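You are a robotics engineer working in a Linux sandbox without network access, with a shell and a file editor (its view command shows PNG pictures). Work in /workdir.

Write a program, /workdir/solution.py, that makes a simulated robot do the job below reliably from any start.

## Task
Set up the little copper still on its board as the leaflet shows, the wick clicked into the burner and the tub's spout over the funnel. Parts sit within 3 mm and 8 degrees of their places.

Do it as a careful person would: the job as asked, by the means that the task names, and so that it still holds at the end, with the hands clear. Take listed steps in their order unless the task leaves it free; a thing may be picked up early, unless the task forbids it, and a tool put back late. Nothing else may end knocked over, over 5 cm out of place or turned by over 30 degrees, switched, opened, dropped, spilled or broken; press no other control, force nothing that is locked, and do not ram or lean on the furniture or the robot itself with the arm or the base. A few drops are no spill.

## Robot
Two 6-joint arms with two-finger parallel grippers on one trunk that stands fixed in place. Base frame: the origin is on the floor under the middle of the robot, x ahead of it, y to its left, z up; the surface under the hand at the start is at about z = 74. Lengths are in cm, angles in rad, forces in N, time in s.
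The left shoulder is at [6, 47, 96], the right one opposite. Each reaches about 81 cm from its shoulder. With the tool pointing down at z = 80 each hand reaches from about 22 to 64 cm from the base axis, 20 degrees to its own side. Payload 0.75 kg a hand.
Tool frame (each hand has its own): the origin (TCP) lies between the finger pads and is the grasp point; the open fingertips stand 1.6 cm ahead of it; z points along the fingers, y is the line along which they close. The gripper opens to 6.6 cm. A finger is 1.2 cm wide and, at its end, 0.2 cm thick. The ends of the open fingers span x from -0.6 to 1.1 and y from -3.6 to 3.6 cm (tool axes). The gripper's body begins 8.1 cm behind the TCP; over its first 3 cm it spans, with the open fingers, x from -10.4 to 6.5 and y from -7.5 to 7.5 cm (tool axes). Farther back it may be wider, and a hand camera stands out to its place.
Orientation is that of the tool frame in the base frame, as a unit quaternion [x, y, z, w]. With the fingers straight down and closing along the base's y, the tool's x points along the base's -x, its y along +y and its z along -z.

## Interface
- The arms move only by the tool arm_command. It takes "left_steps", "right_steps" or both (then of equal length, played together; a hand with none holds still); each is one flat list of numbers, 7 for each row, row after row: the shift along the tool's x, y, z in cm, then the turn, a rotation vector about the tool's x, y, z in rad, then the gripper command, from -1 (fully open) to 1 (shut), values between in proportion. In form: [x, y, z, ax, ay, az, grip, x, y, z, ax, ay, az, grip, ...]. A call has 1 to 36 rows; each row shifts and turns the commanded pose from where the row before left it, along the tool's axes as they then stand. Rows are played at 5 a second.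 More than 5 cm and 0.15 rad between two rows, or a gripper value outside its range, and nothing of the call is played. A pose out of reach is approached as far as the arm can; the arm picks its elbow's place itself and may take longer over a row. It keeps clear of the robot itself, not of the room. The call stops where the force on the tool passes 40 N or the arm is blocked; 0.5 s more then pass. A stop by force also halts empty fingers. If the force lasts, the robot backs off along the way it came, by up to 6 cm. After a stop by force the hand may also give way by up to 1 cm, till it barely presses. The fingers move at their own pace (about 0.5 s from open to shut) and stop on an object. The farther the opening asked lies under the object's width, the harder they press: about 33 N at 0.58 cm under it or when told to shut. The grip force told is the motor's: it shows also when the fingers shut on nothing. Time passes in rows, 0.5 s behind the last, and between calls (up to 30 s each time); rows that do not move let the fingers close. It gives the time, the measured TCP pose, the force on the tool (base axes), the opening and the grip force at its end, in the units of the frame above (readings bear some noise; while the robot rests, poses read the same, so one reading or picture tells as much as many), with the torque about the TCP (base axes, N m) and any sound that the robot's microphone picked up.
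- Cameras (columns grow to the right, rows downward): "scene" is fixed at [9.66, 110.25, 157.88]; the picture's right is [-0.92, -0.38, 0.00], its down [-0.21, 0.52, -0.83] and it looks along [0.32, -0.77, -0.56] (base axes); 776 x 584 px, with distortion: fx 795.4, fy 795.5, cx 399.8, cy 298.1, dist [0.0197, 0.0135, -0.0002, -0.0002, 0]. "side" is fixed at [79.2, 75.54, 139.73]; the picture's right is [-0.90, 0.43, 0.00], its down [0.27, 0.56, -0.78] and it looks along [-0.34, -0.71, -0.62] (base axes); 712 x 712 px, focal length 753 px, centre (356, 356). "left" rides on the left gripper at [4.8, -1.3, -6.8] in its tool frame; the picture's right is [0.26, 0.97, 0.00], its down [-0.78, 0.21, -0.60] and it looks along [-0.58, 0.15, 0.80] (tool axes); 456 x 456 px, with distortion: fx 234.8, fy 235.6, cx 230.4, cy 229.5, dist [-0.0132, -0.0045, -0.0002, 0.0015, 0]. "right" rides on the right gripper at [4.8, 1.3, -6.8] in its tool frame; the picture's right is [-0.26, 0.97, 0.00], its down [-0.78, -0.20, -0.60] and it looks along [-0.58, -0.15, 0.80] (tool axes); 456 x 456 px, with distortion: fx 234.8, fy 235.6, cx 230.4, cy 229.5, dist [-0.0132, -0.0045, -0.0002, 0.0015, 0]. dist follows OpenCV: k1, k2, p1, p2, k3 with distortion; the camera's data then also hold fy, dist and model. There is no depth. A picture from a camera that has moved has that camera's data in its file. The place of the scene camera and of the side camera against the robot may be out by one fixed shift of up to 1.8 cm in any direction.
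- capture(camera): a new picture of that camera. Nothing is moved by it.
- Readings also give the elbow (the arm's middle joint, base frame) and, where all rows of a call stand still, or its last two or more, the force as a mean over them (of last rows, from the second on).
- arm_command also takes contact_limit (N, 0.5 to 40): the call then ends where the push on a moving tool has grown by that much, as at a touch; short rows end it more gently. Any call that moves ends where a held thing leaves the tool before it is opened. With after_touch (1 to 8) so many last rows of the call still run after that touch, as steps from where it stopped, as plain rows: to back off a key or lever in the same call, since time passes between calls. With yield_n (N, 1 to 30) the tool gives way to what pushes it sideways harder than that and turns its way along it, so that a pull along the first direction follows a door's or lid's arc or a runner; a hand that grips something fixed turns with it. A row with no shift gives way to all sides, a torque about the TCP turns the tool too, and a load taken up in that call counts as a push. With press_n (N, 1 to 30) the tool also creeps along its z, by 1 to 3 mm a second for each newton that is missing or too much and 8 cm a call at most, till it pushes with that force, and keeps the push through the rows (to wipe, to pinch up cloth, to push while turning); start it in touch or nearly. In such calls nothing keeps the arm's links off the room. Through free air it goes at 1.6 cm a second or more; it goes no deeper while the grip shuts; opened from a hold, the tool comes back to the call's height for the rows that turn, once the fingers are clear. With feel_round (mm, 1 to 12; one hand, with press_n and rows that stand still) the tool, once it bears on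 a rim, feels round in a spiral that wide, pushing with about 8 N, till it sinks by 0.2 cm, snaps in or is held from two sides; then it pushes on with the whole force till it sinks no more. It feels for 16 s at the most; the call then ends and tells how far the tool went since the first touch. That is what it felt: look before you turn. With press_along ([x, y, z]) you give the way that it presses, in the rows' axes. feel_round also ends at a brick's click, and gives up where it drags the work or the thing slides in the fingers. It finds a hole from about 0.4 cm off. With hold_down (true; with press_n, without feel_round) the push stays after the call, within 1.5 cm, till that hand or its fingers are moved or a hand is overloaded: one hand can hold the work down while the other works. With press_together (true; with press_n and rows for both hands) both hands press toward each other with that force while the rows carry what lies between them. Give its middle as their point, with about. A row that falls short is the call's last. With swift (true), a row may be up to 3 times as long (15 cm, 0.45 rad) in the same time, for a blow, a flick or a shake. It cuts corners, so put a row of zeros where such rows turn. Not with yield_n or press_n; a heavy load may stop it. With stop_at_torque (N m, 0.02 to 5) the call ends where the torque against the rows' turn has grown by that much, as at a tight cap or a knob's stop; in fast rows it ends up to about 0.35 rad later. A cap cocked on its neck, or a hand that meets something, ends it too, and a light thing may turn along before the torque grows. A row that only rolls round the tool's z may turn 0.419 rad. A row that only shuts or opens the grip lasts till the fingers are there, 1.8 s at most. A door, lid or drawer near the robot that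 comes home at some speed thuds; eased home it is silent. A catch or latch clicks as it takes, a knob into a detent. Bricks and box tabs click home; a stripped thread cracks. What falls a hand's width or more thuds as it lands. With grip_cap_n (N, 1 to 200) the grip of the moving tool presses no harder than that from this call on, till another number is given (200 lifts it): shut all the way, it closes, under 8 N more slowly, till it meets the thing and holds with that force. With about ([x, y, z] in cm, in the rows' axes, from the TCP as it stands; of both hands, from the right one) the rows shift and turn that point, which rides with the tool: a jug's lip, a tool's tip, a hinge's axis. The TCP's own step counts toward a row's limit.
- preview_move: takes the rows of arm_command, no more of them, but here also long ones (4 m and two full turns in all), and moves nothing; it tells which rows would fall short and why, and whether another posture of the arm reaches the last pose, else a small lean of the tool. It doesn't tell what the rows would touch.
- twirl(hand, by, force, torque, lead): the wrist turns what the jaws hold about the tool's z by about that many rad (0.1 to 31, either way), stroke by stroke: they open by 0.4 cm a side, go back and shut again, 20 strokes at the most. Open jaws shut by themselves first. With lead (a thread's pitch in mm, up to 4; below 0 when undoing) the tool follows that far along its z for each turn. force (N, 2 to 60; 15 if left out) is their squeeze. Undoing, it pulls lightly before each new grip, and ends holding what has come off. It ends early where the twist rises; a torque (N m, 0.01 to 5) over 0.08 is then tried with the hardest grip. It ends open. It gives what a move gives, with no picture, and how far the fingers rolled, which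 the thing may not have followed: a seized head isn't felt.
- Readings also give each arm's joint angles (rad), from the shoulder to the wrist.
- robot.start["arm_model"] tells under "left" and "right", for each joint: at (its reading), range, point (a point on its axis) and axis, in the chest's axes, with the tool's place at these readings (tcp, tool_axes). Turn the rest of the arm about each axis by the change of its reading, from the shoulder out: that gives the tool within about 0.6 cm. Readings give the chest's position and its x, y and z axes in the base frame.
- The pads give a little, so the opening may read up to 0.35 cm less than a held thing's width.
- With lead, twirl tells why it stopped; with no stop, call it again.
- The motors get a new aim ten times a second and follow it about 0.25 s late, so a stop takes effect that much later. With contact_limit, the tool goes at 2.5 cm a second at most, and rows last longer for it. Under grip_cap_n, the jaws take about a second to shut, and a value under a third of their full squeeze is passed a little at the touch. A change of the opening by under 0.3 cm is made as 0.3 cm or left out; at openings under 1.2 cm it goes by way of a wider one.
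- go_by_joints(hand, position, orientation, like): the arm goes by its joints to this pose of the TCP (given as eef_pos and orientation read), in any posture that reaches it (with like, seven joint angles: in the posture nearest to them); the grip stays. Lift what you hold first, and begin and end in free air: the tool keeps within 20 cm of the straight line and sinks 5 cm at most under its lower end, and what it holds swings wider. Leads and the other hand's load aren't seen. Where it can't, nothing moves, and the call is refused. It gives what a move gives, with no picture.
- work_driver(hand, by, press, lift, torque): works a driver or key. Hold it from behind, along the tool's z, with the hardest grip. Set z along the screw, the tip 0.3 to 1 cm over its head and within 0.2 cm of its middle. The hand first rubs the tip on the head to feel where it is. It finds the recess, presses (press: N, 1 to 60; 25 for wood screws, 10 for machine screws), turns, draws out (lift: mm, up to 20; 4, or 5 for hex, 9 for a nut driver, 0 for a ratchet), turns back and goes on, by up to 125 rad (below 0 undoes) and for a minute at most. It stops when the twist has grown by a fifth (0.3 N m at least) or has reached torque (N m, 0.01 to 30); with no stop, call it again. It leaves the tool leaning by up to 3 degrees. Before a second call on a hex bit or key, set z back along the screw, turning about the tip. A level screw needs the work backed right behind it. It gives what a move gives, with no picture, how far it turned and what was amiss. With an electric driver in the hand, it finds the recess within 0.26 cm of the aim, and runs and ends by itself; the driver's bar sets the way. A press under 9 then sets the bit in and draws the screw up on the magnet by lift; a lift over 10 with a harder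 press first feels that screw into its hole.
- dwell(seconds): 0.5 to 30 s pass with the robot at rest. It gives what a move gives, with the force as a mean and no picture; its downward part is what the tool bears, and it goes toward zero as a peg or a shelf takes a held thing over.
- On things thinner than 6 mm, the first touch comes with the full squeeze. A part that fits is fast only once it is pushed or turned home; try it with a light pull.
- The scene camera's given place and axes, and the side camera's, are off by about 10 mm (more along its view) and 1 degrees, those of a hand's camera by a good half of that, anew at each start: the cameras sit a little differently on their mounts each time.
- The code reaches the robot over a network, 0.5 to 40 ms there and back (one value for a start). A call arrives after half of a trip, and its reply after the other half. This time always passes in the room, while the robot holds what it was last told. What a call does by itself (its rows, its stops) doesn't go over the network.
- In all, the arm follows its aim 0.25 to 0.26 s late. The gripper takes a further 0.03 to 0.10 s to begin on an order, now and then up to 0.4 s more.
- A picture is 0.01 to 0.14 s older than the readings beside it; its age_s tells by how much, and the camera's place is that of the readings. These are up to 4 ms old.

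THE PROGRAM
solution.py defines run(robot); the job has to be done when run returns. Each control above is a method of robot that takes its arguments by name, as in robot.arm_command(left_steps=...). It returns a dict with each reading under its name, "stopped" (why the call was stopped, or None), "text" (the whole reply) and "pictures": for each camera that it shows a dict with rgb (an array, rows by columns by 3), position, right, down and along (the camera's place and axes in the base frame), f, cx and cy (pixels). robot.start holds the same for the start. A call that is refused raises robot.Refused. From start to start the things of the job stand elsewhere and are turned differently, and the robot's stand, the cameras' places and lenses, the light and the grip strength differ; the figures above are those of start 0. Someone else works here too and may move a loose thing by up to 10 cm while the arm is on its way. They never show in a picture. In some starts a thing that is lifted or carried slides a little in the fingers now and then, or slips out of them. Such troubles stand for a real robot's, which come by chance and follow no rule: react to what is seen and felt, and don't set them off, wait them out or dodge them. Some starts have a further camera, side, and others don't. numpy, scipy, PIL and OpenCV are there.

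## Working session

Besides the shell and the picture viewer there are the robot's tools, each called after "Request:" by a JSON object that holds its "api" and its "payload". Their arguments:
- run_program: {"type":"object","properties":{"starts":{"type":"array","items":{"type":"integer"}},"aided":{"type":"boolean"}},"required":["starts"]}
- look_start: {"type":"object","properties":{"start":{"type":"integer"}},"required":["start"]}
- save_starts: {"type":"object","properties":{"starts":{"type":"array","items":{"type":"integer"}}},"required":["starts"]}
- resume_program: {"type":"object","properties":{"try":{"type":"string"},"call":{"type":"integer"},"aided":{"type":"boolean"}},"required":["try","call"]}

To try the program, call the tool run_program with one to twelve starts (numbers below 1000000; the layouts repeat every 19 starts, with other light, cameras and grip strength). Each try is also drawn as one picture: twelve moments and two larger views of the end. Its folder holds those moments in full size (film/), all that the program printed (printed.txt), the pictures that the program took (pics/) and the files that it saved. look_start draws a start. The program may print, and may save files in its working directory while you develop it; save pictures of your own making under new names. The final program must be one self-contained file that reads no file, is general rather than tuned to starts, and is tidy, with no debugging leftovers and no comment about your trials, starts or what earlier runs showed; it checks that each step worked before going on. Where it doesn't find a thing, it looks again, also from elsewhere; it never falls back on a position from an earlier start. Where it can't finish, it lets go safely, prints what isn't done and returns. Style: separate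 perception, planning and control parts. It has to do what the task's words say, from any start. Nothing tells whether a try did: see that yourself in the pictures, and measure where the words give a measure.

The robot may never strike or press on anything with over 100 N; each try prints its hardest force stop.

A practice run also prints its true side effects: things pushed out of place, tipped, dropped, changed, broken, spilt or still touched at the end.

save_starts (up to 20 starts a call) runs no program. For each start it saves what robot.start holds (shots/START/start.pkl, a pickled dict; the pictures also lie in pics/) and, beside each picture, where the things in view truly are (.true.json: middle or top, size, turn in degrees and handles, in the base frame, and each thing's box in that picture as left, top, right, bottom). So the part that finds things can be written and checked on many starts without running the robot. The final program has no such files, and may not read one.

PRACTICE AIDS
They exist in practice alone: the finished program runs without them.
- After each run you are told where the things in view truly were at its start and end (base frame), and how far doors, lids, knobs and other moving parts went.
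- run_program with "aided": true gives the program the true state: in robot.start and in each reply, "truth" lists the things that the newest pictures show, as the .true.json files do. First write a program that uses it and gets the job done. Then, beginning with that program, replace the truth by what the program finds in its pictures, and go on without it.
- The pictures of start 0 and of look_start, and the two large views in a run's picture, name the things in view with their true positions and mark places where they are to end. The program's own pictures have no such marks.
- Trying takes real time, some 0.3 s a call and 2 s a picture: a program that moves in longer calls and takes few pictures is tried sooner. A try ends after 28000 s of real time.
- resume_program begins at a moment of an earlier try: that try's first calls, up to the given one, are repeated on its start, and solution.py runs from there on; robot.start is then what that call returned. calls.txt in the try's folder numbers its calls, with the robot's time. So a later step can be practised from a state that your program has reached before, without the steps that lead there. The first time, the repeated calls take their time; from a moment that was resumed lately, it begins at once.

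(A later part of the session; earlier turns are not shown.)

```bash
cd /workdir && cat src/j_arm.py src/k_rig.py; cat dev/lying.py dev/ly2.py dev/stub_drop.py dev/harness.py dev/build.sh
```

```text
# =====================================================================================
# Control: driving the soft joints
# =====================================================================================


def grip_for(opening):
    return float(np.clip(1 - 2 * opening / OPEN, -1, 1))


class Arm:
    """Plays moves as rows of arm_command, leading each joint by the lag that its friction causes."""

    ROW_SHIFT, ROW_TURN = 4.6, 0.14
    BAND = np.array([2.5, 20, 8, 3, 3, 3]) * 1e-3
    BACK_OFF = np.array([14, 0, 28, 0, 0, 0]) * 1e-3

    def __init__(self, robot, side):
        self.robot, self.side, self.linkage = robot, side, Linkage.nominal(side)
        self.grip, self.way, self.aim_known = -1.0, np.zeros(6), False
        self.sag, self.bias = np.array([0, -10, 0, 0, 0, 0]) * 1e-3, np.zeros(3)
        self.take(robot.start)
        self.aim = self.linkage.tool(self.joints - self.lag(self.joints, 0))

    def take(self, reply):
        self.reply = reply
        rough = self.linkage.tool(np.array(reply[self.side + "_joint angles"])[[0, 1, 3, 4, 5, 6]])
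        self.joints = self.linkage.solve(pose(reply[self.side + "_eef_pos"] + self.bias, rough[:3, :3]))
        self.width = reply[self.side + "_gripper_width"]

    def refine(self, tool):
        """Takes the finer tool pose that a picture's data give; later readings are shifted to agree with it."""
        self.joints, self.bias = self.linkage.solve(tool), tool[:3, 3] - self.reply[self.side + "_eef_pos"]

    @property
    def tool(self):
        return self.linkage.tool(self.joints)

    @property
    def aim_joints(self):
        return self.linkage.solve(self.aim)

    def lag(self, joints, way):
        """How far from its aim each joint comes to rest, after moving this way."""
        stretch = 30 * (np.sin(joints[..., 1] + Linkage.BEND) + np.sin(joints[..., 1] + joints[..., 2]))
        return self.sag - way * self.BAND + np.multiply.outer(stretch, [0, 0.0007, 0, 0, 0, 0])

    def restate_aim(self):
        """Tells the robot its aim outright, since rows count from an aim that a stop may have changed."""
        self.aim_known = False
        with suppress(self.robot.Refused):
            self.take(self.robot.go_by_joints(hand=self.side, position=self.aim[:3, 3].tolist(),
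                                              orientation=Rotation.from_matrix(self.aim[:3, :3]).as_quat().tolist(),
                                              like=np.insert(self.aim_joints, 2, 0).tolist()))
            self.aim_known = True

    def rows_through(self, aims):
        rows = []
        for aim in aims:
            step = inverse(self.aim) @ aim
            shift, turn = step[:3, 3].round(2), rot_log(step[:3, :3]).round(5)
            rows.append([*shift.tolist(), *turn.tolist(), self.grip])
            self.aim = self.aim @ pose(shift, rot_exp(turn))
        return rows

    def rows_to(self, joints, pace=1.0):
        start = self.aim_joints
        for count in range(1, 400):
            aims = self.linkage.tool(np.linspace(start, joints, count + 1))
            steps = inverse(aims[:-1]) @ aims[1:]
            if max(np.linalg.norm(steps[:, :3, 3], axis=1).max() / self.ROW_SHIFT,
                   np.linalg.norm(rot_log(steps[:, :3, :3]), axis=1).max() / self.ROW_TURN) < pace:
                break
        return self.rows_through(aims[1:])

    def send(self, rows, **options):
        """Plays rows; after a stop the arm is told to stay where it is."""
        for first in range(0, len(rows), 36):
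            steps = [number for row in rows[first:first + 36] for number in row]
            self.take(self.robot.arm_command(**{self.side + "_steps": steps}, **options))
            if self.reply["stopped"] or "out of reach" in self.reply["text"]:
                reason = self.reply["stopped"] or "out of reach"
                self.way = np.zeros(6)
                self.aim = self.linkage.tool(self.joints - self.lag(self.joints, 0))
                self.restate_aim()
                raise Trouble(f"the {self.side} arm stopped: {reason}")
        if not self.aim_known:
            self.restate_aim()

    def follow(self, path, pace=1.0):
        """Moves the joints' readings along a path through free air."""
        path = np.array(path)
        steps = np.diff(np.r_[[self.joints], path], axis=0)
        ways = np.clip(steps / (0.25 * self.BAND), -1, 1)
        self.send([row for aim in path - self.lag(path, ways) for row in self.rows_to(aim, pace)])
        self.way = ways[-1]
        surprise = self.joints - self.aim_joints - self.lag(self.joints, self.way)
        self.sag = self.sag + np.abs(self.way) * [0.3, 0.7, 0.7, 0.2, 0.2, 0.2] * surprise

    def inch(self, step, tip=(0, 0, 0), tolerance=0.045):
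        """A short, exact step of a point on the tool. The big joints always end going one way, so their lag cancels."""
        goal = nudged(self.tool, step)
        wrists = self.linkage.frames(np.array([self.joints - self.BACK_OFF, self.joints]))[4][:, :3, 3]
        back = wrists[0] - wrists[1]
        if step[3:].any() or step[2] > 0.15 or self.way[:3].min() < 1:
            self.follow(self.linkage.solve(shifted(goal, [0.5 * back + 0.8 * UP, 0 * UP])))
        for gain in (1, 0.8, 0.6, 0.6, 0.6):
            error = apply(goal, tip) - apply(self.tool, tip)
            if (np.linalg.norm(error[:2]) < tolerance and error[2] > -0.15) or error[2] > 0.35:
                break
            aim = shifted(self.aim, np.r_[gain * error[:2], min(error[2], 0)])
            self.send(self.rows_through(shifted(aim, [back, back, 0 * UP])))

    def slide(self, shift, **options):
        """Goes on slowly without turning, as down into a hole. The first joint loses its lead, or it would creep on."""
        waist = self.linkage.sign * np.cross(UP, self.tool[:3, 3] - self.linkage.base[:3, 3])
        shift = shift - 0.5 * self.way[0] * self.BAND[0] * waist
        self.way[0] = 0
        count = int(np.linalg.norm(shift) / 0.35) + 1
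        self.send(self.rows_through(shifted(self.aim, np.linspace(0, shift, count + 1)[1:])), **options)

    def press_until_click(self, most=33.0):
        """Pushes straight down, harder and harder, and lets off again; tells whether a click was heard."""
        aim, spot, clicked = self.aim, self.tool[:2, 3], False
        for _ in range(20):
            self.slide(np.r_[0.8 * (spot - self.tool[:2, 3]), -0.34])
            clicked = any(line.startswith("heard") and ("snap" in line or "click" in line)
                          for line in self.reply["text"].splitlines())
            if clicked or np.linalg.norm(self.reply[self.side + "_contact_force"]) > most:
                break
        self.slide(aim[:3, 3] + UP - self.aim[:3, 3])
        self.way = np.zeros(6)
        return clicked

    def set_opening(self, opening, force=200.0):
        self.grip = grip_for(opening)
        self.send([[0, 0, 0, 0, 0, 0, self.grip]], grip_cap_n=force)

# =====================================================================================
# Control: both arms with their cameras, moving about and looking
# =====================================================================================

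ALIKE = ("thermometer", "sieve", "funnel")


class Rig:
    """Keeps the belief in step with the arms; doubted lists the things that did not show where they should."""

    def __init__(self, robot):
        self.robot, self.belief, self.mounts = robot, Belief(), {}
        self.arms = {side: Arm(robot, side) for side in SIDES}
        self.doubted, self.searches, self.times_sought = set(), -1, Counter()
        for side, arm in self.arms.items():
            self.mounts[side] = inverse(arm.tool) @ Picture(side, robot.start["pictures"][side]).told
            self.belief.add_arm(side, arm.joints, self.mounts[side])
            with self.moving(side):
                arm.restate_aim()

    @contextmanager
    def moving(self, side):
        """Lends out an arm, and tells the belief afterwards where it has got to."""
        try:
            yield self.arms[side]
        finally:
            self.belief.move_arm(side, self.arms[side].joints, self.arms[side].width)

    def held(self, side):
        return next((name for name in self.belief.things() if self.belief.parent[name] == side), None)

    def picture(self, side):
        picture = Picture(side, self.robot.capture(camera=side)["pictures"][side])
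        with self.moving(side) as arm:
            arm.refine(picture.told @ inverse(self.mounts[side]))
        picture.arms = {name: (arm.joints, arm.width) for name, arm in self.arms.items()}
        return picture

    def look(self, sides, watched):
        """Updates the belief from these cameras; returns each thing's best score."""
        scores = track(self.belief, [self.picture(side) for side in sides], watched)
        self.doubted = {name for name in self.doubted | set(scores)
                        if scores.get(name, 0) < (SURE if name in self.doubted else 0.5)}
        return scores

    def glide(self, side, tool, pace=0.5):
        """Moves the tool along a straight line, as far as the arm reaches."""
        linkage, start = self.belief.linkage(side), self.belief.pose(side)
        step = difference(tool, start)
        path = linkage.solve(nudged(start, np.linspace(0, step, int(np.linalg.norm(step) / 2.5) + 2)[1:]))
        path = list(takewhile(lambda joints: linkage.room(joints, eased=True) > -0.03, path))
        if path:
            with self.moving(side) as arm:
                arm.follow(path, pace)

    def rise(self, side, least=0.0):
        """Lifts a hand, and what it holds, straight up out of the things around it."""
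        space, tool, width = Space(self.belief, side), self.belief.pose(side), self.arms[side].width
        heights = max(least, CRUISE - space.lowest(self.belief.joints[side][None], width)[0]) + np.arange(10)
        spare = space.clearance(space.linkage.solve(shifted(tool, np.outer(heights, UP))), width)
        height = heights[np.argmax(spare >= min(0.4, spare.max()))]
        if height > 0.8:
            self.glide(side, shifted(tool, height * UP))

    def travel(self, side, postures, opening=None):
        """Goes to the first of these postures; the other arm makes way if it is near any of them."""
        other = other_side(side)
        self.rise(side)
        if Space(self.belief, side).crowded(postures, self.belief.joints[other]):
            self.park(other)
        try:
            self._route(side, postures[0], opening)
        except NoWay:
            self.park(other)
            self._get_through(side, postures[0], opening)

    def _route(self, side, goal, opening, berth=1.5, pace=0.7):
        space = Space(self.belief, side, [self.belief.joints[other_side(side)]])
        with self.moving(side) as arm:
            path = space.route(arm.joints, goal, max(arm.width, opening or 0), berth)
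            if opening is not None:
                arm.grip = grip_for(opening)
            arm.follow(path, pace)

    def _get_through(self, side, goal, opening):
        """Takes a wide route if there is one, or else slowly a narrow one."""
        try:
            self._route(side, goal, opening)
        except NoWay:
            self._route(side, goal, opening, 0.3, 0.25)

    def park(self, side):
        linkage = self.arms[side].linkage
        joints = linkage.solve(pose((30, -40 * linkage.sign, 103), tool_axes(0, 0.1)))
        if effort(joints, self.arms[side].joints) > 0.05:
            self.rise(side)
            self._get_through(side, joints, None)

    def take_view(self, side, target, subjects, **wishes):
        """Brings a free hand's camera to a view of a point; tells whether there is one."""
        busy = [self.belief.joints[other_side(side)], *wishes.pop("busy", [])]
        joints = None if self.held(side) else plan_view(self.belief, side, target, subjects, busy, **wishes)[1]
        if joints is None:
            return False
        try:
            self.rise(side)
            self._route(side, joints, OPEN)
        except NoWay:
            return False
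        return True

    def new_survey(self):
        """Each search gets views of its own."""
        self.searches += 1
        return Survey(self.searches)

    def survey(self, plan, count=5):
        """Pictures of the table from above, by the free hands."""
        pictures = []
        for side in (side for side in SIDES if not self.held(side)):
            self.park(other_side(side))
            for _ in range(count):
                view = plan.next_view(self.belief, side)
                if view:
                    self.travel(side, view[0][None], view[1])
                    pictures.append(self.picture(side))
                    plan.note(self.belief, side)
        return pictures

    def vantages(self, name, distance):
        """Brings a camera to one side of a thing, then to another; yields the hand whose camera is there.

        A thing that lies is seen from higher up, and broadside first, so that both its ends show.
        """
        place, count = self.belief.pose(name), 0
        target, (across, slope) = place[:3, 3], (None, 0.55) if upright(place) else (place[:3, 2], 0.9)
        sides = sorted(SIDES, key=lambda side: np.linalg.norm(Linkage.nominal(side).base[:3, 3] - target))
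        for side in (sides[0], sides[0], sides[1], sides[1]):
            if count < 2 and not self.held(side):
                self.park(other_side(side))
                if self.take_view(side, target, [name], across=across, distance=distance, slope=slope):
                    across, count = target - self.belief.pose((side, "camera"))[:3, 3], count + 1
                    yield side

    def still_there(self, name):
        """Whether a closer look shows a thing about where it is believed to be."""
        return any(self.look([side], [name]).get(name, 0) > 0.6 for side in self.vantages(name, 20))

    def search(self, pictures, names, **options):
        """Looks for things in earlier pictures; returns those that were not found."""
        found = find_things(self.belief, pictures, {name: likely_poses(self.belief, name) for name in names}, **options)
        for side, arm in self.arms.items():
            self.belief.move_arm(side, arm.joints, arm.width)
        self.doubted -= set(found)
        return [name for name in names if name not in found]

    def find_lost(self, names):
        """Finds those of these things again that are in doubt and stand on the table; returns them."""
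        lost = [name for name in names if name in self.doubted and self.belief.parent.get(name) is None]
        for name in lost:
            self.find_again(name)
        return lost

    def find_near(self, name):
        """Looks for a thing where it was last seen, then around there; tells whether it was found."""
        pictures = []
        for distance in (16, 28):
            pictures += [self.picture(side) for side in self.vantages(name, distance)]
            if pictures and not self.search(pictures, [name], tipped=True, nearby=True):
                return True
        return False

    def find_again(self, name):
        """Looks for a thing near its last place, then all over the table; if it lies, it gets a closer look.

        Every third search for the same thing begins with the whole table, in case the finds nearby were false.
        """
        self.times_sought[name] += 1
        if name in self.belief.shape and self.times_sought[name] % 3 and self.find_near(name):
            return
        plan = self.new_survey()
        for _ in range(2):
            if not self.search(self.survey(plan, 4), [name], tipped=True):
                if upright(self.belief.pose(name)) or self.find_near(name):
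                    return
        self.doubted.add(name)
        raise Trouble(f"the {name} is not to be found")
# how often a toppled part has no plan: python dev/lying.py N part...
exec(open('/workdir/dev/util.py').read())
import glob
def states(name):
    out=[]
    for run in sorted(glob.glob('/workdir/runs/056_start4*')):
        for l in open(run+'/log.txt'):
            if 'STATE' in l and "['%s']"%name in l: out.append('%s/state_%s.pkl'%(run.split('/')[-1],l.split('STATE')[1].split()[0])); break
    return out
def cases(name,count):
    dice=np.random.default_rng(1); paths=states(name); rests=[r for r in resting_poses(name) if abs(r[2,2])<.9]
    for i in range(count):
        B,S=load_state(paths[i%len(paths)])
        if B.parent[name] is not None: continue
        for _ in range(50):
            a,b=B.pose(name)[:3,3],seat_pose(B,SEATS[name])[:3,3]; p=(a+(b-a)*dice.choice([0,0,dice.uniform()]))[:2]+dice.normal(0,4,2)
            seat=Seat(None,pose((*p,0),rot_z(dice.uniform(0,6.28)))@rests[dice.integers(len(rests))])
            if with_room([B],name,[seat]): break
        else: continue
        B.add_thing(name,seat.place,np.full(6,.02)); yield B,S['job']['todo']
if __name__=='__main__':
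  for name in sys.argv[2:]:
    out=[]; t=time.time()
    for B,todo in cases(name,int(sys.argv[1])):
        P=B.pose(name); side=min(SIDES,key=lambda s:np.linalg.norm(B.linkage(s).base[:3,3]-P[:3,3]))
        rel=wrap(heading(P[:3,2])-heading(B.linkage(side).base[:3,3]-P[:3,3]))/DEG; kind='none'
        for k in range(4):
            try: m=plan_move(B,[name])
            except Trouble: kind='NONE' if k==0 else 'LATER'; break
            if m.name==name and (m.seat is SEATS[name] or m.seat.place[2,2]>.9): kind='ok%d'%k; break
            B.add_thing(m.name,seat_pose(B,m.seat),np.full(6,.02))
        out.append('%s(t%d r%d d%d)'%(kind,angle_between(P[:3,2],UP)/DEG,abs(rel),np.linalg.norm((B.linkage(side).base-P)[:2,3])))
    print(name,'%d/%d ok'%(sum(o.startswith('ok') for o in out),len(out)),'%.0fs'%(time.time()-t),' '.join(o for o in out if not o.startswith('ok')),flush=True)
__name__='x'; exec(open('/workdir/dev/lying.py').read())
for name in sys.argv[1:]:
    B,todo=next(cases(name,1)); print(name,[int(angle_between(r[:3,2],UP)/DEG) for r in resting_poses(name)])
    for n in B.things():
        if n not in (name,'leaflet'): B.forget(n)
    B.add_thing('leaflet',pose((85,10,74),rot_z(-90*DEG))); rest=[r for r in resting_poses(name) if abs(r[2,2])<.9]; rest=max(rest,key=lambda r:-r[2,2]) if name in('boiler','helmet') else min(rest,key=lambda r:abs(r[2,2]))
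    for spot in ((32,25),(40,30),(48,25),(56,25),(64,25),(50,0)):
        row=[]
        for rel in range(0,181,30):
            to=heading(np.array([6,47])-spot)+rel*DEG; P=pose((*spot,0),rot_z(to-heading(rest[:3,2])))@rest; B.add_thing(name,P)
            s=Site(B,name,P); c=s.least_cost; m=None
            if np.isfinite(c): m=plan_righting(B,name)
            row.append('%5.1f%s'%(c,'-' if m is None else 'U' if m.seat.place[2,2]>.9 else 'l'))
        print(spot,'d%d'%np.linalg.norm(np.array([6,47])-spot),*row,flush=True)
exec(open('/workdir/dev/harness.py').read())
CASES={400:(691,.3),406:(707,.45),409:(588,.3),413:(656,.4),417:(864,.25),407:(623,.3)}
@guarded
def run(robot):
    k=int(os.getcwd().split('start')[-1]); call,share=CASES[k]
    job=resumed(robot,'056_start%d/state_%d.pkl'%(k,call)); job.MOST_TROUBLES=8; rig,B=job.rig,job.belief
    m=plan_move(B,job.todo); job.handler.pick(m.column); side=m.column.side
    goal=plan_watched_drop(B,m.name,m.column.site.hold,m.seat).postures(B)[0]
    path=Space(B,side,[B.joints[other_side(side)]]).route(B.joints[side],goal,1.3,1.5)
    with rig.moving(side) as arm: arm.follow([arm.joints+share*(path[0]-arm.joints)],.7)
    log('INJECT',B.pose(m.name)[:3,3]); job.handler.set_opening(side,3.5); job.handler.set_opening(side,0)
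    job.run()
import os
os.environ['OMP_NUM_THREADS']='1'; os.environ['OPENBLAS_NUM_THREADS']='1'
exec(open('/workdir/dev/util.py').read())
import traceback,functools
cv2.setNumThreads(1)
np.set_printoptions(precision=2,suppress=True,linewidth=200)
import resource
def rss(): return resource.getrusage(resource.RUSAGE_SELF).ru_maxrss//1024
LOGF=None; G=dict(n=0,t=0.,truth={},t0=time.time(),depth=0,pic=0)
def log(*a):
    global LOGF
    if LOGF is None: LOGF=open('log.txt','w'); os.makedirs('looks',exist_ok=True)
    print('%6.1f c%d'%(G['t'],G['n']),' '*G['depth'],*a,file=LOGF,flush=True)
class Spy:
    def __init__(s,r): s.r=r; s.start=r.start; s.Refused=r.Refused
    def __getattr__(s,k):
        f=getattr(s.r,k)
        def g(**kw):
            out=f(**kw); G['n']+=1; G['t']=out.get('time_s',G['t'])
            if k=='capture' and out.get('truth'): G['truth']=truth_poses(out['truth'])
            if out.get('stopped') or 'sound' in out.get('text','').lower() or 'heard' in out.get('text','').lower(): log('REPLY',k,out.get('stopped'),[l for l in out['text'].split('\n') if 'sound' in l.lower() or 'heard' in l.lower()])
            G['last']=out if k!='capture' else G.get('last')
            return out
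        return g
def short(a):
    if isinstance(a,Column): return '%s col(%s %s lean%d b%d rise%.1f)'%(a.site.name,a.side,a.tool[:3,3],angle_between(-a.tool[:3,2],UP)/DEG,heading(-a.tool[:3,0])/DEG,a.site.rise)
    if isinstance(a,Seat): return 'seat(%s %s)'%(a.base,a.place[:3,3] if a.base is None else '')
    if isinstance(a,np.ndarray): return str(a) if a.size<=6 else '..'
    if isinstance(a,list) and a and not isinstance(a[0],str): return '..'
    if isinstance(a,float): return '%.2f'%a
    return str(a)[:60]
def trace(cls,*names):
    for n in names:
        def mk(f,n):
            def g(s,*a,**k):
                log(n,*map(short,a)); G['depth']+=1
                try: return f(s,*a,**k)
                except Trouble as e: log('TROUBLE in',n,e); raise
                finally: G['depth']-=1
            return g
        if hasattr(cls,n): setattr(cls,n,mk(getattr(cls,n),n))
trace(Handler,'drag','pick','place','insert','release','press_wick','give_up'); trace(Rig,'park','survey','find_again','take_view','still_there'); trace(Job,'inspect')
_track=track
def track(B,pics,watched):
    G['pic']+=1; i=G['pic']; B0=B.branch(); sc=_track(B,pics,watched)
    pickle.dump(({k:v for k,v in B0.__dict__.items() if k!='shape'}|dict(shape=list(B0.shape)),[(pic.side,pic.arms,dict(rgb=cv2.imencode('.png',pic.rgb)[1],f=pic.focal[0],fy=pic.focal[1],cx=pic.centre[0],cy=pic.centre[1],dist=pic.dist,position=pic.told[:3,3],right=pic.told[:3,0],down=pic.told[:3,1],along=pic.told[:3,2])) for pic in pics],watched,B.value,B.parent,G['truth']),open('looks/%03d.pkl'%i,'wb')) if not G.get('light') else None
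    w=watched[0] if watched else None; extra=''
    if w in SEATS and B.parent.get(w) in SIDES:
        extra='inhand %s'%difference(B.value[w],B0.value[w])[:3]
    elif w in B.value: extra='moved %s'%difference(B.pose(w),B0.pose(w))[:3]
    log('L%d %s %s=%d'%(i,''.join(p.side[0] for p in pics),w,100*sc.get(w,-.01)),extra,'|',' '.join('%s%d'%(n[:3],100*v) for n,v in sc.items() if n!=w),'w%.2f'%pics[-1].arms[pics[-1].side][1])
    return sc
for _n in ('steer','lower'):
    def mk(f,n):
        def g(s,name,seat,sides,goal,**k):
            f(s,name,seat,sides,goal,**k); side=s.belief.parent[name]; T=G['truth']; tr=''
            if name in T and seat.base in T and name not in('pipe','wick'): tr='true %s'%(apply(T[seat.base],seat.place[:3,3])-T[name][:3,3]+goal)
            log(n,'h%.2f lack %s tilt %s doubt %.2f'%(goal[2],s.lacking(name,seat,goal),(seat_error(s.belief,name,seat)[3:]/DEG).round(1),s.belief.doubt(name,seat.base)),tr,'F',np.array(s.rig.arms[side].reply[side+'_contact_force']).round())
        return g
    setattr(Handler,_n,mk(getattr(Handler,_n),_n))
_open=Handler.set_opening
def so(s,side,o,*a):
    _open(s,side,o,*a); log('opening %.2f -> %.2f'%(o,s.rig.arms[side].width))
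Handler.set_opening=so
_settle=Handler.settle
def se(s,name,seat): log('settle',name,seat_error(s.belief,name,seat)*[1,1,1,57,57,57]); return _settle(s,name,seat)
Handler.settle=se
_ft=find_things
def find_things(B,pics,names,**k):
    t=time.process_time(); m=_ft(B,pics,names,**k)
    log('found',list(names),len(pics),{n:(round(float(v),2),B.pose(n)[:3,3].round(1).tolist(),int(angle_between(B.pose(n)[:3,2],UP)/DEG),int(heading(B.pose(n)[:3,0 if upright(B.pose(n)) else 2])/DEG)) for n,v in m.items()},'%.1fs'%(time.process_time()-t)); return m
def dump_state(job):
    B=job.belief; r=job.rig
    S=dict(B={k:v for k,v in B.__dict__.items() if k!='shape'}|dict(shape=list(B.shape)),mounts=r.mounts,holds={s:h.__dict__ for s,h in job.handler.holds.items()},doubted=r.doubted,job={k:v for k,v in job.__dict__.items() if k not in('rig','belief','handler','take_stock','step')},
        arms={s:{k:v for k,v in a.__dict__.items() if k not in('robot','reply','linkage')} for s,a in r.arms.items()})
    pickle.dump(S,open('state_%d.pkl'%G['n'],'wb')); log('STATE',G['n'],job.todo[:1],'MB',rss())
_step=Job.step
def step_(s): dump_state(s); return _step(s)
Job.step=step_
def resumed(robot,path):
    S=pickle.load(open('/workdir/runs/'+path,'rb')); G['n']=int(path.split('_')[-1][:-4])
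    class Quiet:
        start=dict(robot.start); Refused=robot.Refused
    job=Job.__new__(Job); job.__dict__.update(S['job']); rig=job.rig=Rig.__new__(Rig); B=job.belief=rig.belief=Belief(); B.__dict__=S['B']
    B.shape={n:SHAPES[n] if n in SHAPES else FINGERS[n[1]] for n in B.shape}
    B.__dict__.setdefault('table_edges',np.array([(-1,0,28.5 if int(path.split('/')[0].split('start')[1])%19 in (0,13,16) else 24.5),(1,0,-75),(0,-1,-50),(0,1,-66.)]))
    rig.times_sought=Counter(); rig.robot,rig.mounts,rig.doubted,rig.searches,rig.arms=robot,S['mounts'],S['doubted'],1,{}
    for s,d in S['arms'].items():
        a=rig.arms[s]=Arm.__new__(Arm); a.aim_known=True; a.bias=np.zeros(3); a.__dict__.update(d); a.robot,a.linkage,a.reply=robot,Linkage.nominal(s),{s+'_contact_force':[0,0,0],s+'_eef_pos':robot.start.get(s+'_eef_pos',Linkage.nominal(s).tool(a.joints)[:3,3]-a.bias)}
    job.handler=Handler(rig); job.handler.holds={s:Hold(**h) for s,h in S['holds'].items()}
    _d=dump_state
    return job
def guarded(f):
    def run(robot):
        try: f(Spy(robot))
        except Exception: log(traceback.format_exc()); print(traceback.format_exc()[-300:])
        log('END real %.0f cpu %.0f'%(time.time()-G['t0'],time.process_time()),'MB',rss())
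    return run
_send=Arm.send; SENDS=[]
def send_(s,rows,**k):
    _send(s,rows,**k); r=s.reply
    SENDS.append((s.side,s.aim_joints,s.joints,np.array(r[s.side+'_contact_force']),np.array(r[s.side+'_ft_torque'])))
    if not G.get('light'): pickle.dump(SENDS,open('sends.pkl','wb'))
Arm.send=send_
_slide=Arm.slide
def slide_(s,shift,**k):
    _slide(s,shift,**k)
    if shift[2]==-0.34: log('push',s.reply[s.side+'_contact_force'],s.reply[s.side+'_eef_pos'])
Arm.slide=slide_
_look=Rig.look; SEEN={}
def look_(s,*a):
    r=_look(s,*a); SEEN.update(G['truth']); pickle.dump(SEEN,open('truth.pkl','wb')); return r
Rig.look=look_
INJECT=[]
_check=Handler.check_hold
def check_(s,name,sides,size):
    if name in INJECT:
        INJECT.remove(name); side=s.belief.parent[name]; log('INJECT',name)
        s.set_opening(side,min(6.6,s.holds[side].width+.5)); s.set_opening(side,0); raise Trouble('injected slip of the '+name)
    return _check(s,name,sides,size)
Handler.check_hold=check_
_worked=worked
def worked(action,*a):
    def g():
        try: action(*a)
        except Trouble: raise
        except Exception: log('FAULT',traceback.format_exc()); raise
    return _worked(g)
# bash dev/build.sh : the self-contained solution.py ; bash dev/build.sh dev : the logging stub
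cd /workdir
if [ "$1" = dev ]; then cat > solution.py <<'F'
exec(open('/workdir/dev/harness.py').read())
@guarded
def run(robot):
    job=Job(robot); job.MOST_TROUBLES=8
    job.run()
F
else python - <<'F'
import glob
parts=[open(f).read().strip('\n') for f in sorted(glob.glob('/workdir/src/*.py'))]
open('/workdir/solution.py','w').write('\n\n\n'.join(parts)+'\n')
F
fi
```

```bash
cd /workdir && cat src/g_finder.py; cat dev/util.py dev/ed.py
```

```text
# =====================================================================================
# Perception: finding a thing whose pose is unknown, first by its colours, then by its edges
# =====================================================================================


class Sought:
    """A thing with whatever rides on it, and about a hundred spots on it with their paints."""

    def __init__(self, belief, name):
        self.names = [name] + [other for other in belief.things() if other != name and belief.root(other) == name]
        self.shape = list(SHAPES[name])
        for rider in self.names[1:]:
            self.shape += placed(SHAPES[rider], inverse(belief.pose(name)) @ belief.pose(rider))
        spacings = np.array([0.3 + solid.reach / 20 for solid in self.shape])
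        skins = [skin_of([solid], spacing) for solid, spacing in zip(self.shape, spacings)]
        areas = [len(skin) for skin in skins] * spacings ** 2
        dice = np.random.default_rng(0)
        spots = [(point, solid.paint) for solid, skin, share in zip(self.shape, skins, areas / areas.sum())
                 for point in dice.permutation(skin)[:int(min(7, 50 / len(skins)) + 80 * share)]]
        self.spots, self.paints = (np.array(column) for column in zip(*spots))
        self.middle = self.spots.mean(0)
        self.extent = np.linalg.norm(self.spots - self.middle, axis=1).mean()


@cache
def resting_poses(name):
    """The ways in which a part may stand or lie on the table: one for each side of its profile's hull."""
    hull = ConvexHull(skin_of(SHAPES[name], 0.2)[:, 1:].round(1))
    long = np.linalg.norm(np.diff(hull.points[hull.simplices], axis=1), axis=-1)[:, 0] > 0.7
    tilts = wrap(-np.pi / 2 - heading(hull.equations[long]))
    return on_table(name, rot_about(0, thinned((tilts if name in KEYED else np.abs(tilts))[:, None], 0.2)[:, 0]))


def on_table(name, turns):
    return pose(np.outer(TABLE - (skin_of(SHAPES[name], 0.3) @ turns[:, 2].T).min(0), UP), turns)


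class Clues:
    """What a picture's colours show that the known things do not explain."""

    def __init__(self, belief, picture, sought):
        belief.recall(picture)
        self.picture, self.sought, self.view = picture, sought, belief.pose((picture.side, "camera"))
        solids = belief.solids(skip=[(picture.side, "palm")])
        eye, (columns, rows) = self.view[:3, 3], picture.size // 4
        rays = picture.rays(self.view, grid(np.arange(rows), np.arange(columns))[:, ::-1] * 4 + 1.5)
        depth, which = cast(solids, eye, rays)
        ground = (eye + rays * (eye[2] - TABLE) / np.maximum(-rays[:, 2:], 1e-3))[:, :2]
        outside = ((ground < TABLE_SPAN[0]) | (ground > TABLE_SPAN[1])).any(1)
        depth[outside & ~picture.table_top[::2, ::2].ravel()] = 0

        def widened(values):
            wide = cv2.dilate(values.reshape(rows, columns).astype(np.float32), np.ones((3, 3)))
            return cv2.resize(wide, picture.tints.shape[1::-1], interpolation=cv2.INTER_NEAREST)

        self.depth = -widened(-np.minimum(depth, 1e3))
        shown = np.array([solid.paint for solid, _ in solids] + ["table"])[which]
        explained = np.maximum(picture.paints["table"], np.max(list(picture.paints.values()), axis=0) - 4)
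        for paint in set(shown):
            explained = np.maximum(explained, np.where(widened(shown == paint), picture.paints[paint], -9))
        kinds, self.kind = np.unique(sought.paints, return_inverse=True)
        gains = [cv2.GaussianBlur(np.clip((picture.paints[paint] - explained) / 3, -1, 1), (0, 0), 0.6)
                 for paint in kinds]
        self.main = gains[self.kind[0]]
        gains = [gain if paint == "table" else np.maximum(gain, np.minimum(self.main, 0.4))
                 for gain, paint in zip(gains, kinds)]
        window = (int(2.2 * sought.extent * picture.focal[0] / (eye[2] - TABLE)) | 1,) * 2
        self.gains = np.array([gain - gain.clip(0) * cv2.blur(gain.clip(0), window) for gain in gains])

    def guesses(self, rests, count, dice):
        """Poses that put some spot of the thing onto a pixel of its main paint."""
        pixels = np.argwhere((self.gains[self.kind[0]] > 0.3) & (self.depth > 8))[:, ::-1] * 2 + 0.5
        if not len(pixels):
            return np.zeros((0, 4, 4))
        rays = self.picture.rays(self.view, dice.choice(pixels, count))
        poses = pose(rotation=rot_z(dice.uniform(0, 2 * np.pi, count))) @ dice.choice(rests, count)
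        spots = apply(poses, dice.choice(self.sought.spots, (count, 1)))[:, 0]
        return shifted(poses, self.view[:3, 3] + rays * (spots[:, 2:] - self.view[2, 3]) / rays[:, 2:] - spots)

    def _pixels(self, points):
        """Where points lie in the picture at half size, and whether they are in plain view."""
        pixels = self.picture.project(self.view, points)
        x, y = np.moveaxis(np.clip(pixels, 0, self.picture.size - 1).astype(int) // 2, -1, 0)
        in_front = np.linalg.norm(points - self.view[:3, 3], axis=-1) < self.depth[y, x] + 1
        return x, y, self.picture.holds(pixels) & in_front

    def weigh(self, poses):
        """For each pose: the mean gain of the thing's spots, and the share of them in plain view."""
        x, y, plain = self._pixels(apply(poses, self.sought.spots))
        return np.array([(self.gains[self.kind, y, x] * plain).mean(-1), plain.mean(-1)])

    def wrong_face(self, place):
        """How clearly the top's middle speaks against the thing: the dial is white, the funnel's hollow is dull."""
        sign = {"thermometer": 1, "funnel": -1}.get(self.sought.names[0], 0)
        points = apply(place, grid((-0.7, 0, 0.7), (-0.7, 0, 0.7), [3.2]))
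        x, y, plain = self._pixels(points)
        if place[2, 2] < 0.9 or not plain.all() or unit(self.view[:3, 3] - points[4])[2] < 0.4:
            return 0.0
        return np.clip(sign * (0.55 - np.median(self.picture.tints[y, x, 2])) / 0.15, 0, 1)

    def spill(self, place):
        """The share of the thing's outline beyond which its paint goes on."""
        outline = Outline(self.picture, self.view, {None: (self.sought.shape, place)}, [None])
        pixels = outline.pixels + 2.9 * outline.normals
        if not len(pixels):
            return 0.0
        solids = [(solid, place @ solid.place) for solid in self.sought.shape]
        x, y = pixels.T.astype(int) // 2
        counted = (cast(solids, self.view[:3, 3], self.picture.rays(self.view, pixels))[1] < 0) & (self.depth[y, x] > 8)
        return (self.main[y, x] > 0.3)[counted].sum() / (counted.sum() + 3)


@dataclass
class Find:
    """A pose that was checked against the pictures, and the belief that follows if it is taken."""
    mark: float
    place: np.ndarray
    spread: tuple
    belief: Belief
    spout_seen: bool


class Finder:
    """Looks for one thing in some pictures; with nearby, only around the place where it was last seen."""

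    STANDING = (0.8, 0.8, 0.01, 0.002, 0.002, 0.1)
    LYING = (0.5, 0.5, 0.03, 0.015, 0.015, 0.3)
    LOOSE = (0.5, 0.5, 0.5, 0.3, 0.3, 0.3)
    HINTED = (0.3, 0.3, 0.1, 0.03, 0.03, 0.05)

    def __init__(self, belief, pictures, name, nearby=False):
        self.name, self.pictures, self.sought, self.nearby = name, pictures, Sought(belief, name), nearby
        self.belief, self.dice = belief, np.random.default_rng(0)
        self.clues = self._clues(belief, [])

    def _clues(self, belief, known):
        belief = belief.branch()
        belief.shape.update({name: [] for name in self.sought.names} | {self.name: known})
        if self.name not in belief.value:
            belief.forget(self.name)
        return [Clues(belief, picture, self.sought) for picture in self.pictures]

    def _fill(self, poses):
        gain, plain = sum(clues.weigh(poses) for clues in self.clues)
        return gain / (plain + 0.5)

    def _distinct(self, poses, spacing, count):
        """The best of the poses that lie at least spacing apart."""
        fills = self._fill(poses)
        poses = poses[np.argsort(-fills)[:(fills > -0.1).sum()]]
        centres = apply(poses, self.sought.middle[None])[:, 0]
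        return poses[np.isin(centres[:, 0], thinned(centres, spacing)[:count, 0])][:count]

    def _in_leaflet(self, poses, half_width):
        """Whether the thing would lie in or behind the leaflet, whose print and corners look like many things."""
        if self.name == "leaflet" or "leaflet" not in self.belief.shape:
            return np.zeros(len(poses), bool)
        across, behind, _ = apply(inverse(self.belief.pose("leaflet")) @ poses, self.sought.middle[None])[:, 0].T
        return (behind > -1.3) & (np.abs(across) < half_width)

    def finds(self, rests, spread, count=5):
        """The few poses that suit the colours best, each checked."""
        poses = np.vstack([clues.guesses(rests, 2400 // len(self.clues), self.dice) for clues in self.clues])
        possible = ((poses[:, :2, 3] > (23, -64)) & (poses[:, :2, 3] < (76, 74))).all(1) & ~self._in_leaflet(poses, 26)
        if self.nearby:
            possible &= np.linalg.norm(poses[:, :2, 3] - self.belief.pose(self.name)[:2, 3], axis=1) < 14
        best = self._distinct(poses[possible], 1.5, 2 * count)
        if not len(best):
            return []
        free, size, middle = spread == self.LOOSE, self.sought.extent, self.sought.middle
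        for scale in np.geomspace(0.3 * size, 0.15, 6):
            steps = self.dice.normal(size=(len(best), 40, 6)) * scale * [1, 1, free, free / size, free / size, 1 / size]
            steps[:, :8] = np.outer(np.arange(8) * np.pi / 4, np.eye(6)[5])
            trials = nudged((best @ pose(middle)).repeat(40, 0), steps.reshape(-1, 6)) @ pose(-middle)
            best = trials.reshape(-1, 40, 4, 4)[np.arange(len(best)), self._fill(trials).reshape(-1, 40).argmax(1)]
        return [self.check(place, spread) for place in self._distinct(best, 1.0, count)]

    def check(self, place, spread):
        """Fits a pose to the edges in the clearest pictures."""
        belief = self.belief.branch()
        belief.add_thing(self.name, place, spread)
        plain = np.array([clues.weigh(place[None])[1, 0] for clues in self.clues])
        marks, weights, spout_seen = [0.0], [4], False
        for index in np.argsort(-plain)[:min(4, (plain > 0.2).sum())]:
            clues = self.clues[index]
            belief.recall(clues.picture)
            fit = Fit(belief, clues.picture, self.sought.names)
            fit.commit()
            spout_seen |= fit.scores.get("spout", 0) > 0.8
            seen = clues.view @ inverse(belief.pose((clues.picture.side, "camera"))) @ belief.pose(self.name)
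            gain, share = clues.weigh(seen[None])[:, 0]
            if fit.scores:
                marks.append(np.mean(list(fit.scores.values())) + 0.3 * gain / (share + 0.01)
                             - 0.5 * clues.spill(seen) - 0.3 * clues.wrong_face(seen))
                weights.append(share * min(fit.outline.contour.sum(), 50))
        mark = np.average(marks, weights=weights) - 0.05 * (spread == self.LOOSE) - self._oddness(belief)
        return Find(mark, belief.pose(self.name), spread, belief, spout_seen)

    def _oddness(self, belief):
        """What speaks against a part's pose: it has tipped, is in the leaflet, the board or the holder, or floats."""
        if self.name not in SEATS:
            return 0.0
        place = belief.pose(self.name)
        points = apply(place, self.sought.spots)
        height = points[:, 2].min() - TABLE
        gaps = {name: distance_to(SHAPES[name], apply(inverse(belief.pose(name)), points)).min()
                for name in belief.things()
                if name in ("board", "holder") or (height > 0.4 and name not in (*self.sought.names, "leaflet"))}
        sunk = -min(gaps.get("board", 0), gaps.get("holder", 0))
        tipped = 0.08 * (abs(place[2, 2]) > 0.2) if self.name == "wick" else 0.06 * (not upright(place))
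        return (tipped + 0.3 * self._in_leaflet(place[None], 22.5)[0]
                + np.clip(0.5 * sunk - 0.06, 0, 0.13) + np.clip(0.3 * min([height, *gaps.values()]) - 0.12, 0, 0.2))

    def attitudes(self, middle):
        """Checks every way of lying with the thing's middle at a point, on the table or on something low."""
        rests = resting_poses(self.name)
        poses = [pose(rotation=rot_z(turn)) @ rest for rest in rests
                 for turn in np.arange(0, 6.2, 0.63 if abs(rest[2, 2]) < 0.98 else 7)]
        shifts = middle - apply(np.array(poses), self.sought.middle[None])[:, 0]
        finds = [self.check(shifted(place, shift * (1, 1, 0)), self.LYING) for place, shift in zip(poses, shifts)]
        finds += [self.check(shifted(place, shift), self.LOOSE)
                  for place, shift in zip(poses, shifts) if shift[2] > 0.4]
        best = max(finds, key=lambda other: other.mark)
        return [best, self.check(best.place, self.LOOSE)]

    def all_finds(self, hints, tipped):
        """Standing anywhere, at the hinted poses and, if it may have tipped, lying anywhere."""
        finds = self.finds(pose(TABLE * UP)[None], self.STANDING) + [self.check(place, self.HINTED) for place in hints]
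        if self.name == "wick" or (tipped and self.name in SEATS):
            anyhow = on_table(self.name, Rotation.random(200, random_state=0).as_matrix())
            finds += self.finds(resting_poses(self.name), self.LYING, 3)
            finds += self.finds(shifted(anyhow, np.outer(np.linspace(0, 1.5, 200), UP)), self.LOOSE, 3)
            finds.sort(key=lambda find: -find.mark)
            middles = apply(np.array([find.place for find in finds]).reshape(-1, 4, 4), self.sought.middle[None])[:, 0]
            for middle in thinned(middles, 2 + self.sought.extent)[:2] if finds else ():
                finds += self.attitudes(middle)
        return finds

    def best_turn(self, find):
        """With the thing's main solid taken as known, its other solids tell how it is turned."""
        middle = pose(apply(find.place, self.sought.shape[0].middle))
        poses = middle @ pose(rotation=rot_z(np.arange(0, 360, 3) * DEG)) @ inverse(middle) @ find.place
        gain, plain = sum(clues.weigh(poses) for clues in self._clues(find.belief, self.sought.shape[:1]))
        fills = gain / (plain.max() + 0.5)
        peaks = fills - np.median([np.roll(fills, shift) for shift in range(-7, 8)], axis=0)
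        finds = {index: self.check(poses[index], find.spread) for index in {0, 60, fills.argmax(), peaks.argmax()}}
        return finds[max(finds, key=lambda index: finds[index].mark + fills[index] + 0.3 * finds[index].spout_seen)]


def find_things(belief, pictures, hints, tipped=False, nearby=False):
    """Finds things that look alike, each in a place of its own, and tells the belief; returns their marks.

    hints lists the things, each with the poses at which it is likely to be. The tub counts only with its spout.
    """
    names = list(hints)
    finders = [Finder(belief, pictures, name, nearby) for name in names]
    choices = [finder.all_finds(hints[finder.name], tipped) for finder in finders]
    spots = [[pose((*find.place[:2, 3], TABLE)) for find in finds if find.mark > 0.85] for finds in choices]
    for index, (finder, finds) in enumerate(zip(finders, choices)):
        finds += [finder.check(spot, Finder.STANDING) for spot in sum(spots[:index] + spots[index + 1:], [])]
        choices[index] = sorted([find for find in finds if find.mark > 0.4], key=lambda find: -find.mark)[:12] + [None]

    def worth(choice):
        finds = [find for find in choice if find]
        return sum(find.mark for find in finds) - sum(np.linalg.norm(a.place[:3, 3] - b.place[:3, 3]) < 3
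                                                      for a, b in combinations(finds, 2))

    marks = {}
    for name, find in zip(names, max(product(*choices), key=worth)):
        find = find and Finder(belief, pictures, name).best_turn(find)
        if find and find.mark > 0.7:
            belief.adopt(find.belief)
            if name != "tub" or find.spout_seen:
                marks[name] = find.mark
    return marks


def find_table(belief, pictures):
    """The table's edges, as lines round the places that most pictures with a free view of them show as bare table."""
    xs, ys, belief = np.arange(18.0, 76), np.arange(-56.0, 68), belief.branch()
    spots = grid(xs, ys, [TABLE])
    votes = np.zeros(len(spots))
    for picture in pictures:
        belief.recall(picture)
        view = belief.pose((picture.side, "camera"))
        pixels, rays = picture.project(view, spots), spots - view[:3, 3]
        plain = picture.holds(pixels) & (unit(rays)[:, 2] < -0.5)
        plain[plain] = np.isinf(cast(belief.solids(skip=[(picture.side, "palm")]), view[:3, 3], unit(rays[plain]))[0])
        x, y = pixels[plain].T.astype(int) // 2
        votes[plain] += np.where(picture.paints["table"][y, x] > 0, 1, -1.5)
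    bare = cv2.morphologyEx((votes > 0).astype(np.uint8).reshape(len(xs), -1), cv2.MORPH_OPEN, np.ones((5, 5)))
    if bare.sum() < 1000:
        raise Trouble("the table's top was not seen well")
    return ConvexHull(spots[bare.ravel() > 0, :2]).equations
exec(open('/workdir/dev/load.py').read())
sys.path.insert(0,'/workdir/dev')
np.set_printoptions(precision=2,suppress=True,linewidth=200)
from sheet import sheet
SHORT={'plug':'wick'}
def truth_poses(T):
    out={}
    for t in T:
        n=t['name'].split()[-1]; n=SHORT.get(n,n)
        if n not in SHAPES: continue
        c=np.array(t['centre']); R=rot_z(t['yaw']*DEG); p=np.r_[c[:2],t['foot_top_z'][0]]
        if n=='tub': p=p-2.1*R[:,0]
        if n=='sieve': p=p+[0,0,.13]
        if n=='leaflet': p=p-9.65*R[:,1]; p[2]=74
        if n=='wick' and t['tilt']: R=R@rot_y(-t['tilt']*DEG); p=c-1.3*R[:,2]
        out[n]=pose(p,R)
    return out
def draw(pic,o,centre=None,half=228,zoom=1.4,gain=1.,r=12):
    im=cv2.convertScaleAbs(pic.rgb[...,::-1].copy(),alpha=gain)
    if centre is None: centre=pic.size/2
    M=np.array([[-zoom,0,zoom*(half+centre[0])],[0,-zoom,zoom*(half+centre[1])]],float)
    im=cv2.warpAffine(im,M,(int(2*half*zoom),)*2,flags=cv2.INTER_CUBIC)
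    if o is not None:
      for p,c in zip(o.pixels,o.contour):
        q=M[:,:2]@p+M[:,2]
        if (q>-5).all() and (q<2*half*zoom+5).all(): cv2.circle(im,tuple((q*16).astype(int).tolist()),r,(255,255,0) if c else (255,0,255),-1,cv2.LINE_AA,4)
    return im
def overlay(B,pic,names=None,**k):
    bodies={n:b for n,b in B.bodies().items() if n!=(pic.side,'palm')}
    return draw(pic,Outline(pic,B.pose((pic.side,'camera')),bodies,names or list(B.shape)),**k)
def jr(r,h): return np.array(r[h+'_joint angles'])[[0,1,3,4,5,6]]
def load_survey(path):
    D=pickle.load(open(path,'rb')); st=D['start']; B=Belief(); M={}
    for h in SIDES:
        M[h]=inverse(Linkage.nominal(h).tool(jr(st,h)))@Picture(h,st['pictures'][h]).told; B.add_arm(h,jr(st,h),M[h]); B.move_arm(h,jr(st,h),6.6)
    for s in D['shots']:
        h=s['side']; s['P']=Picture(h,s['pic']); s['joints'][h]=Linkage.nominal(h).solve(s['P'].told@inverse(M[h]))
    def at(s):
        for h in SIDES: B.move_arm(h,s['joints'][h],s['width'][h])
    for s in D['shots'][1:]+D['shots'][:1]:
        at(s); h=s['side']; f=Fit(B,s['P'],[(h,1),(h,-1)])
        if min(f.scores.values())>.85: f.commit()
    T={}
    for s in [st]+D['shots']: T.update(truth_poses(s['truth']))
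    return D,B,at,T
def prep(k):
    D,B,at,T=load_survey(f'/workdir/runs/016_start{k}/survey.pkl'); pics=[]
    for s in D['shots']: s['P'].arms={h:(s['joints'][h],s['width'][h]) for h in SIDES}; pics.append(s['P'])
    return B,pics,T
import json
class U(pickle.Unpickler):
    def find_class(s,m,n): return globals()[n] if n in globals() and not m.startswith(('numpy','scipy')) else super().find_class(m,n)
def load_state(path):
    S=U(open('/workdir/runs/'+path,'rb')).load(); B=Belief(); B.__dict__=S['B']
    B.shape={n:SHAPES[n] if n in SHAPES else FINGERS[n[1]] for n in B.shape}
    B.__dict__.setdefault('table_edges',np.array([(-1,0,28.5 if int(path.split('/')[0].split('start')[1])%19 in (0,13,16) else 24.5),(1,0,-75),(0,-1,-50),(0,1,-66.)]))
    return B,S
def load_pic(run,tag,B,S,width=6.6,other=None):
    d=json.load(open(f'/workdir/runs/{run}/pics/{tag}.json')); d['rgb']=cv2.imread(f'/workdir/runs/{run}/pics/{tag}.png')[...,::-1].copy()
    h=tag.split('_')[1]; p=Picture(h,d); o=other_side(h)
    p.arms={h:(Linkage.nominal(h).solve(p.told@inverse(S['mounts'][h])),width),o:(B.joints[o] if other is None else other,6.6)}
    return p
def load_pics(run,tags,B,S):
    pics=[]
    for t in tags:
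        best=None
        for w in (1.,3.5,6.6):
            o=other_side(t.split('_')[1]); L=Linkage.nominal(o)
            p=load_pic(run,t,B,S,w,L.solve(pose((30,-40*L.sign,103),tool_axes(0,.1)))); b=B.branch(); b.recall(p)
            sc=sum(Fit(b,p,[(p.side,1),(p.side,-1)]).scores.values())
            if best is None or sc>best[0]: best=(sc,p)
        pics.append(best[1])
    return pics
def survey_tags(run): return sorted(f[:-4] for f in os.listdir(f'/workdir/runs/{run}/pics') if f.endswith('.png') and not f.startswith('000'))[:10]

def angle_between(a, b):
    return np.arccos(np.clip((unit(a) * unit(b)).sum(-1), -1, 1))
def _doubt(self, name, other):
    slopes = self.relative(name, other)[:3]
    return np.sqrt(np.linalg.eigvalsh(slopes @ self.cov @ slopes.T)[-1])
Belief.doubt=_doubt
def sub(p,*pairs):
    p='/workdir/'+p; s=open(p).read()
    for a,b in zip(pairs[::2],pairs[1::2]):
        assert a in s,(p,a)
        s=s.replace(a,b)
    open(p,'w').write(s)
def between(p,a,b,new):
    p='/workdir/'+p; s=open(p).read(); i=s.index(a); j=s.index(b,i) if b else len(s)
    open(p,'w').write(s[:i]+new+s[j:])
```

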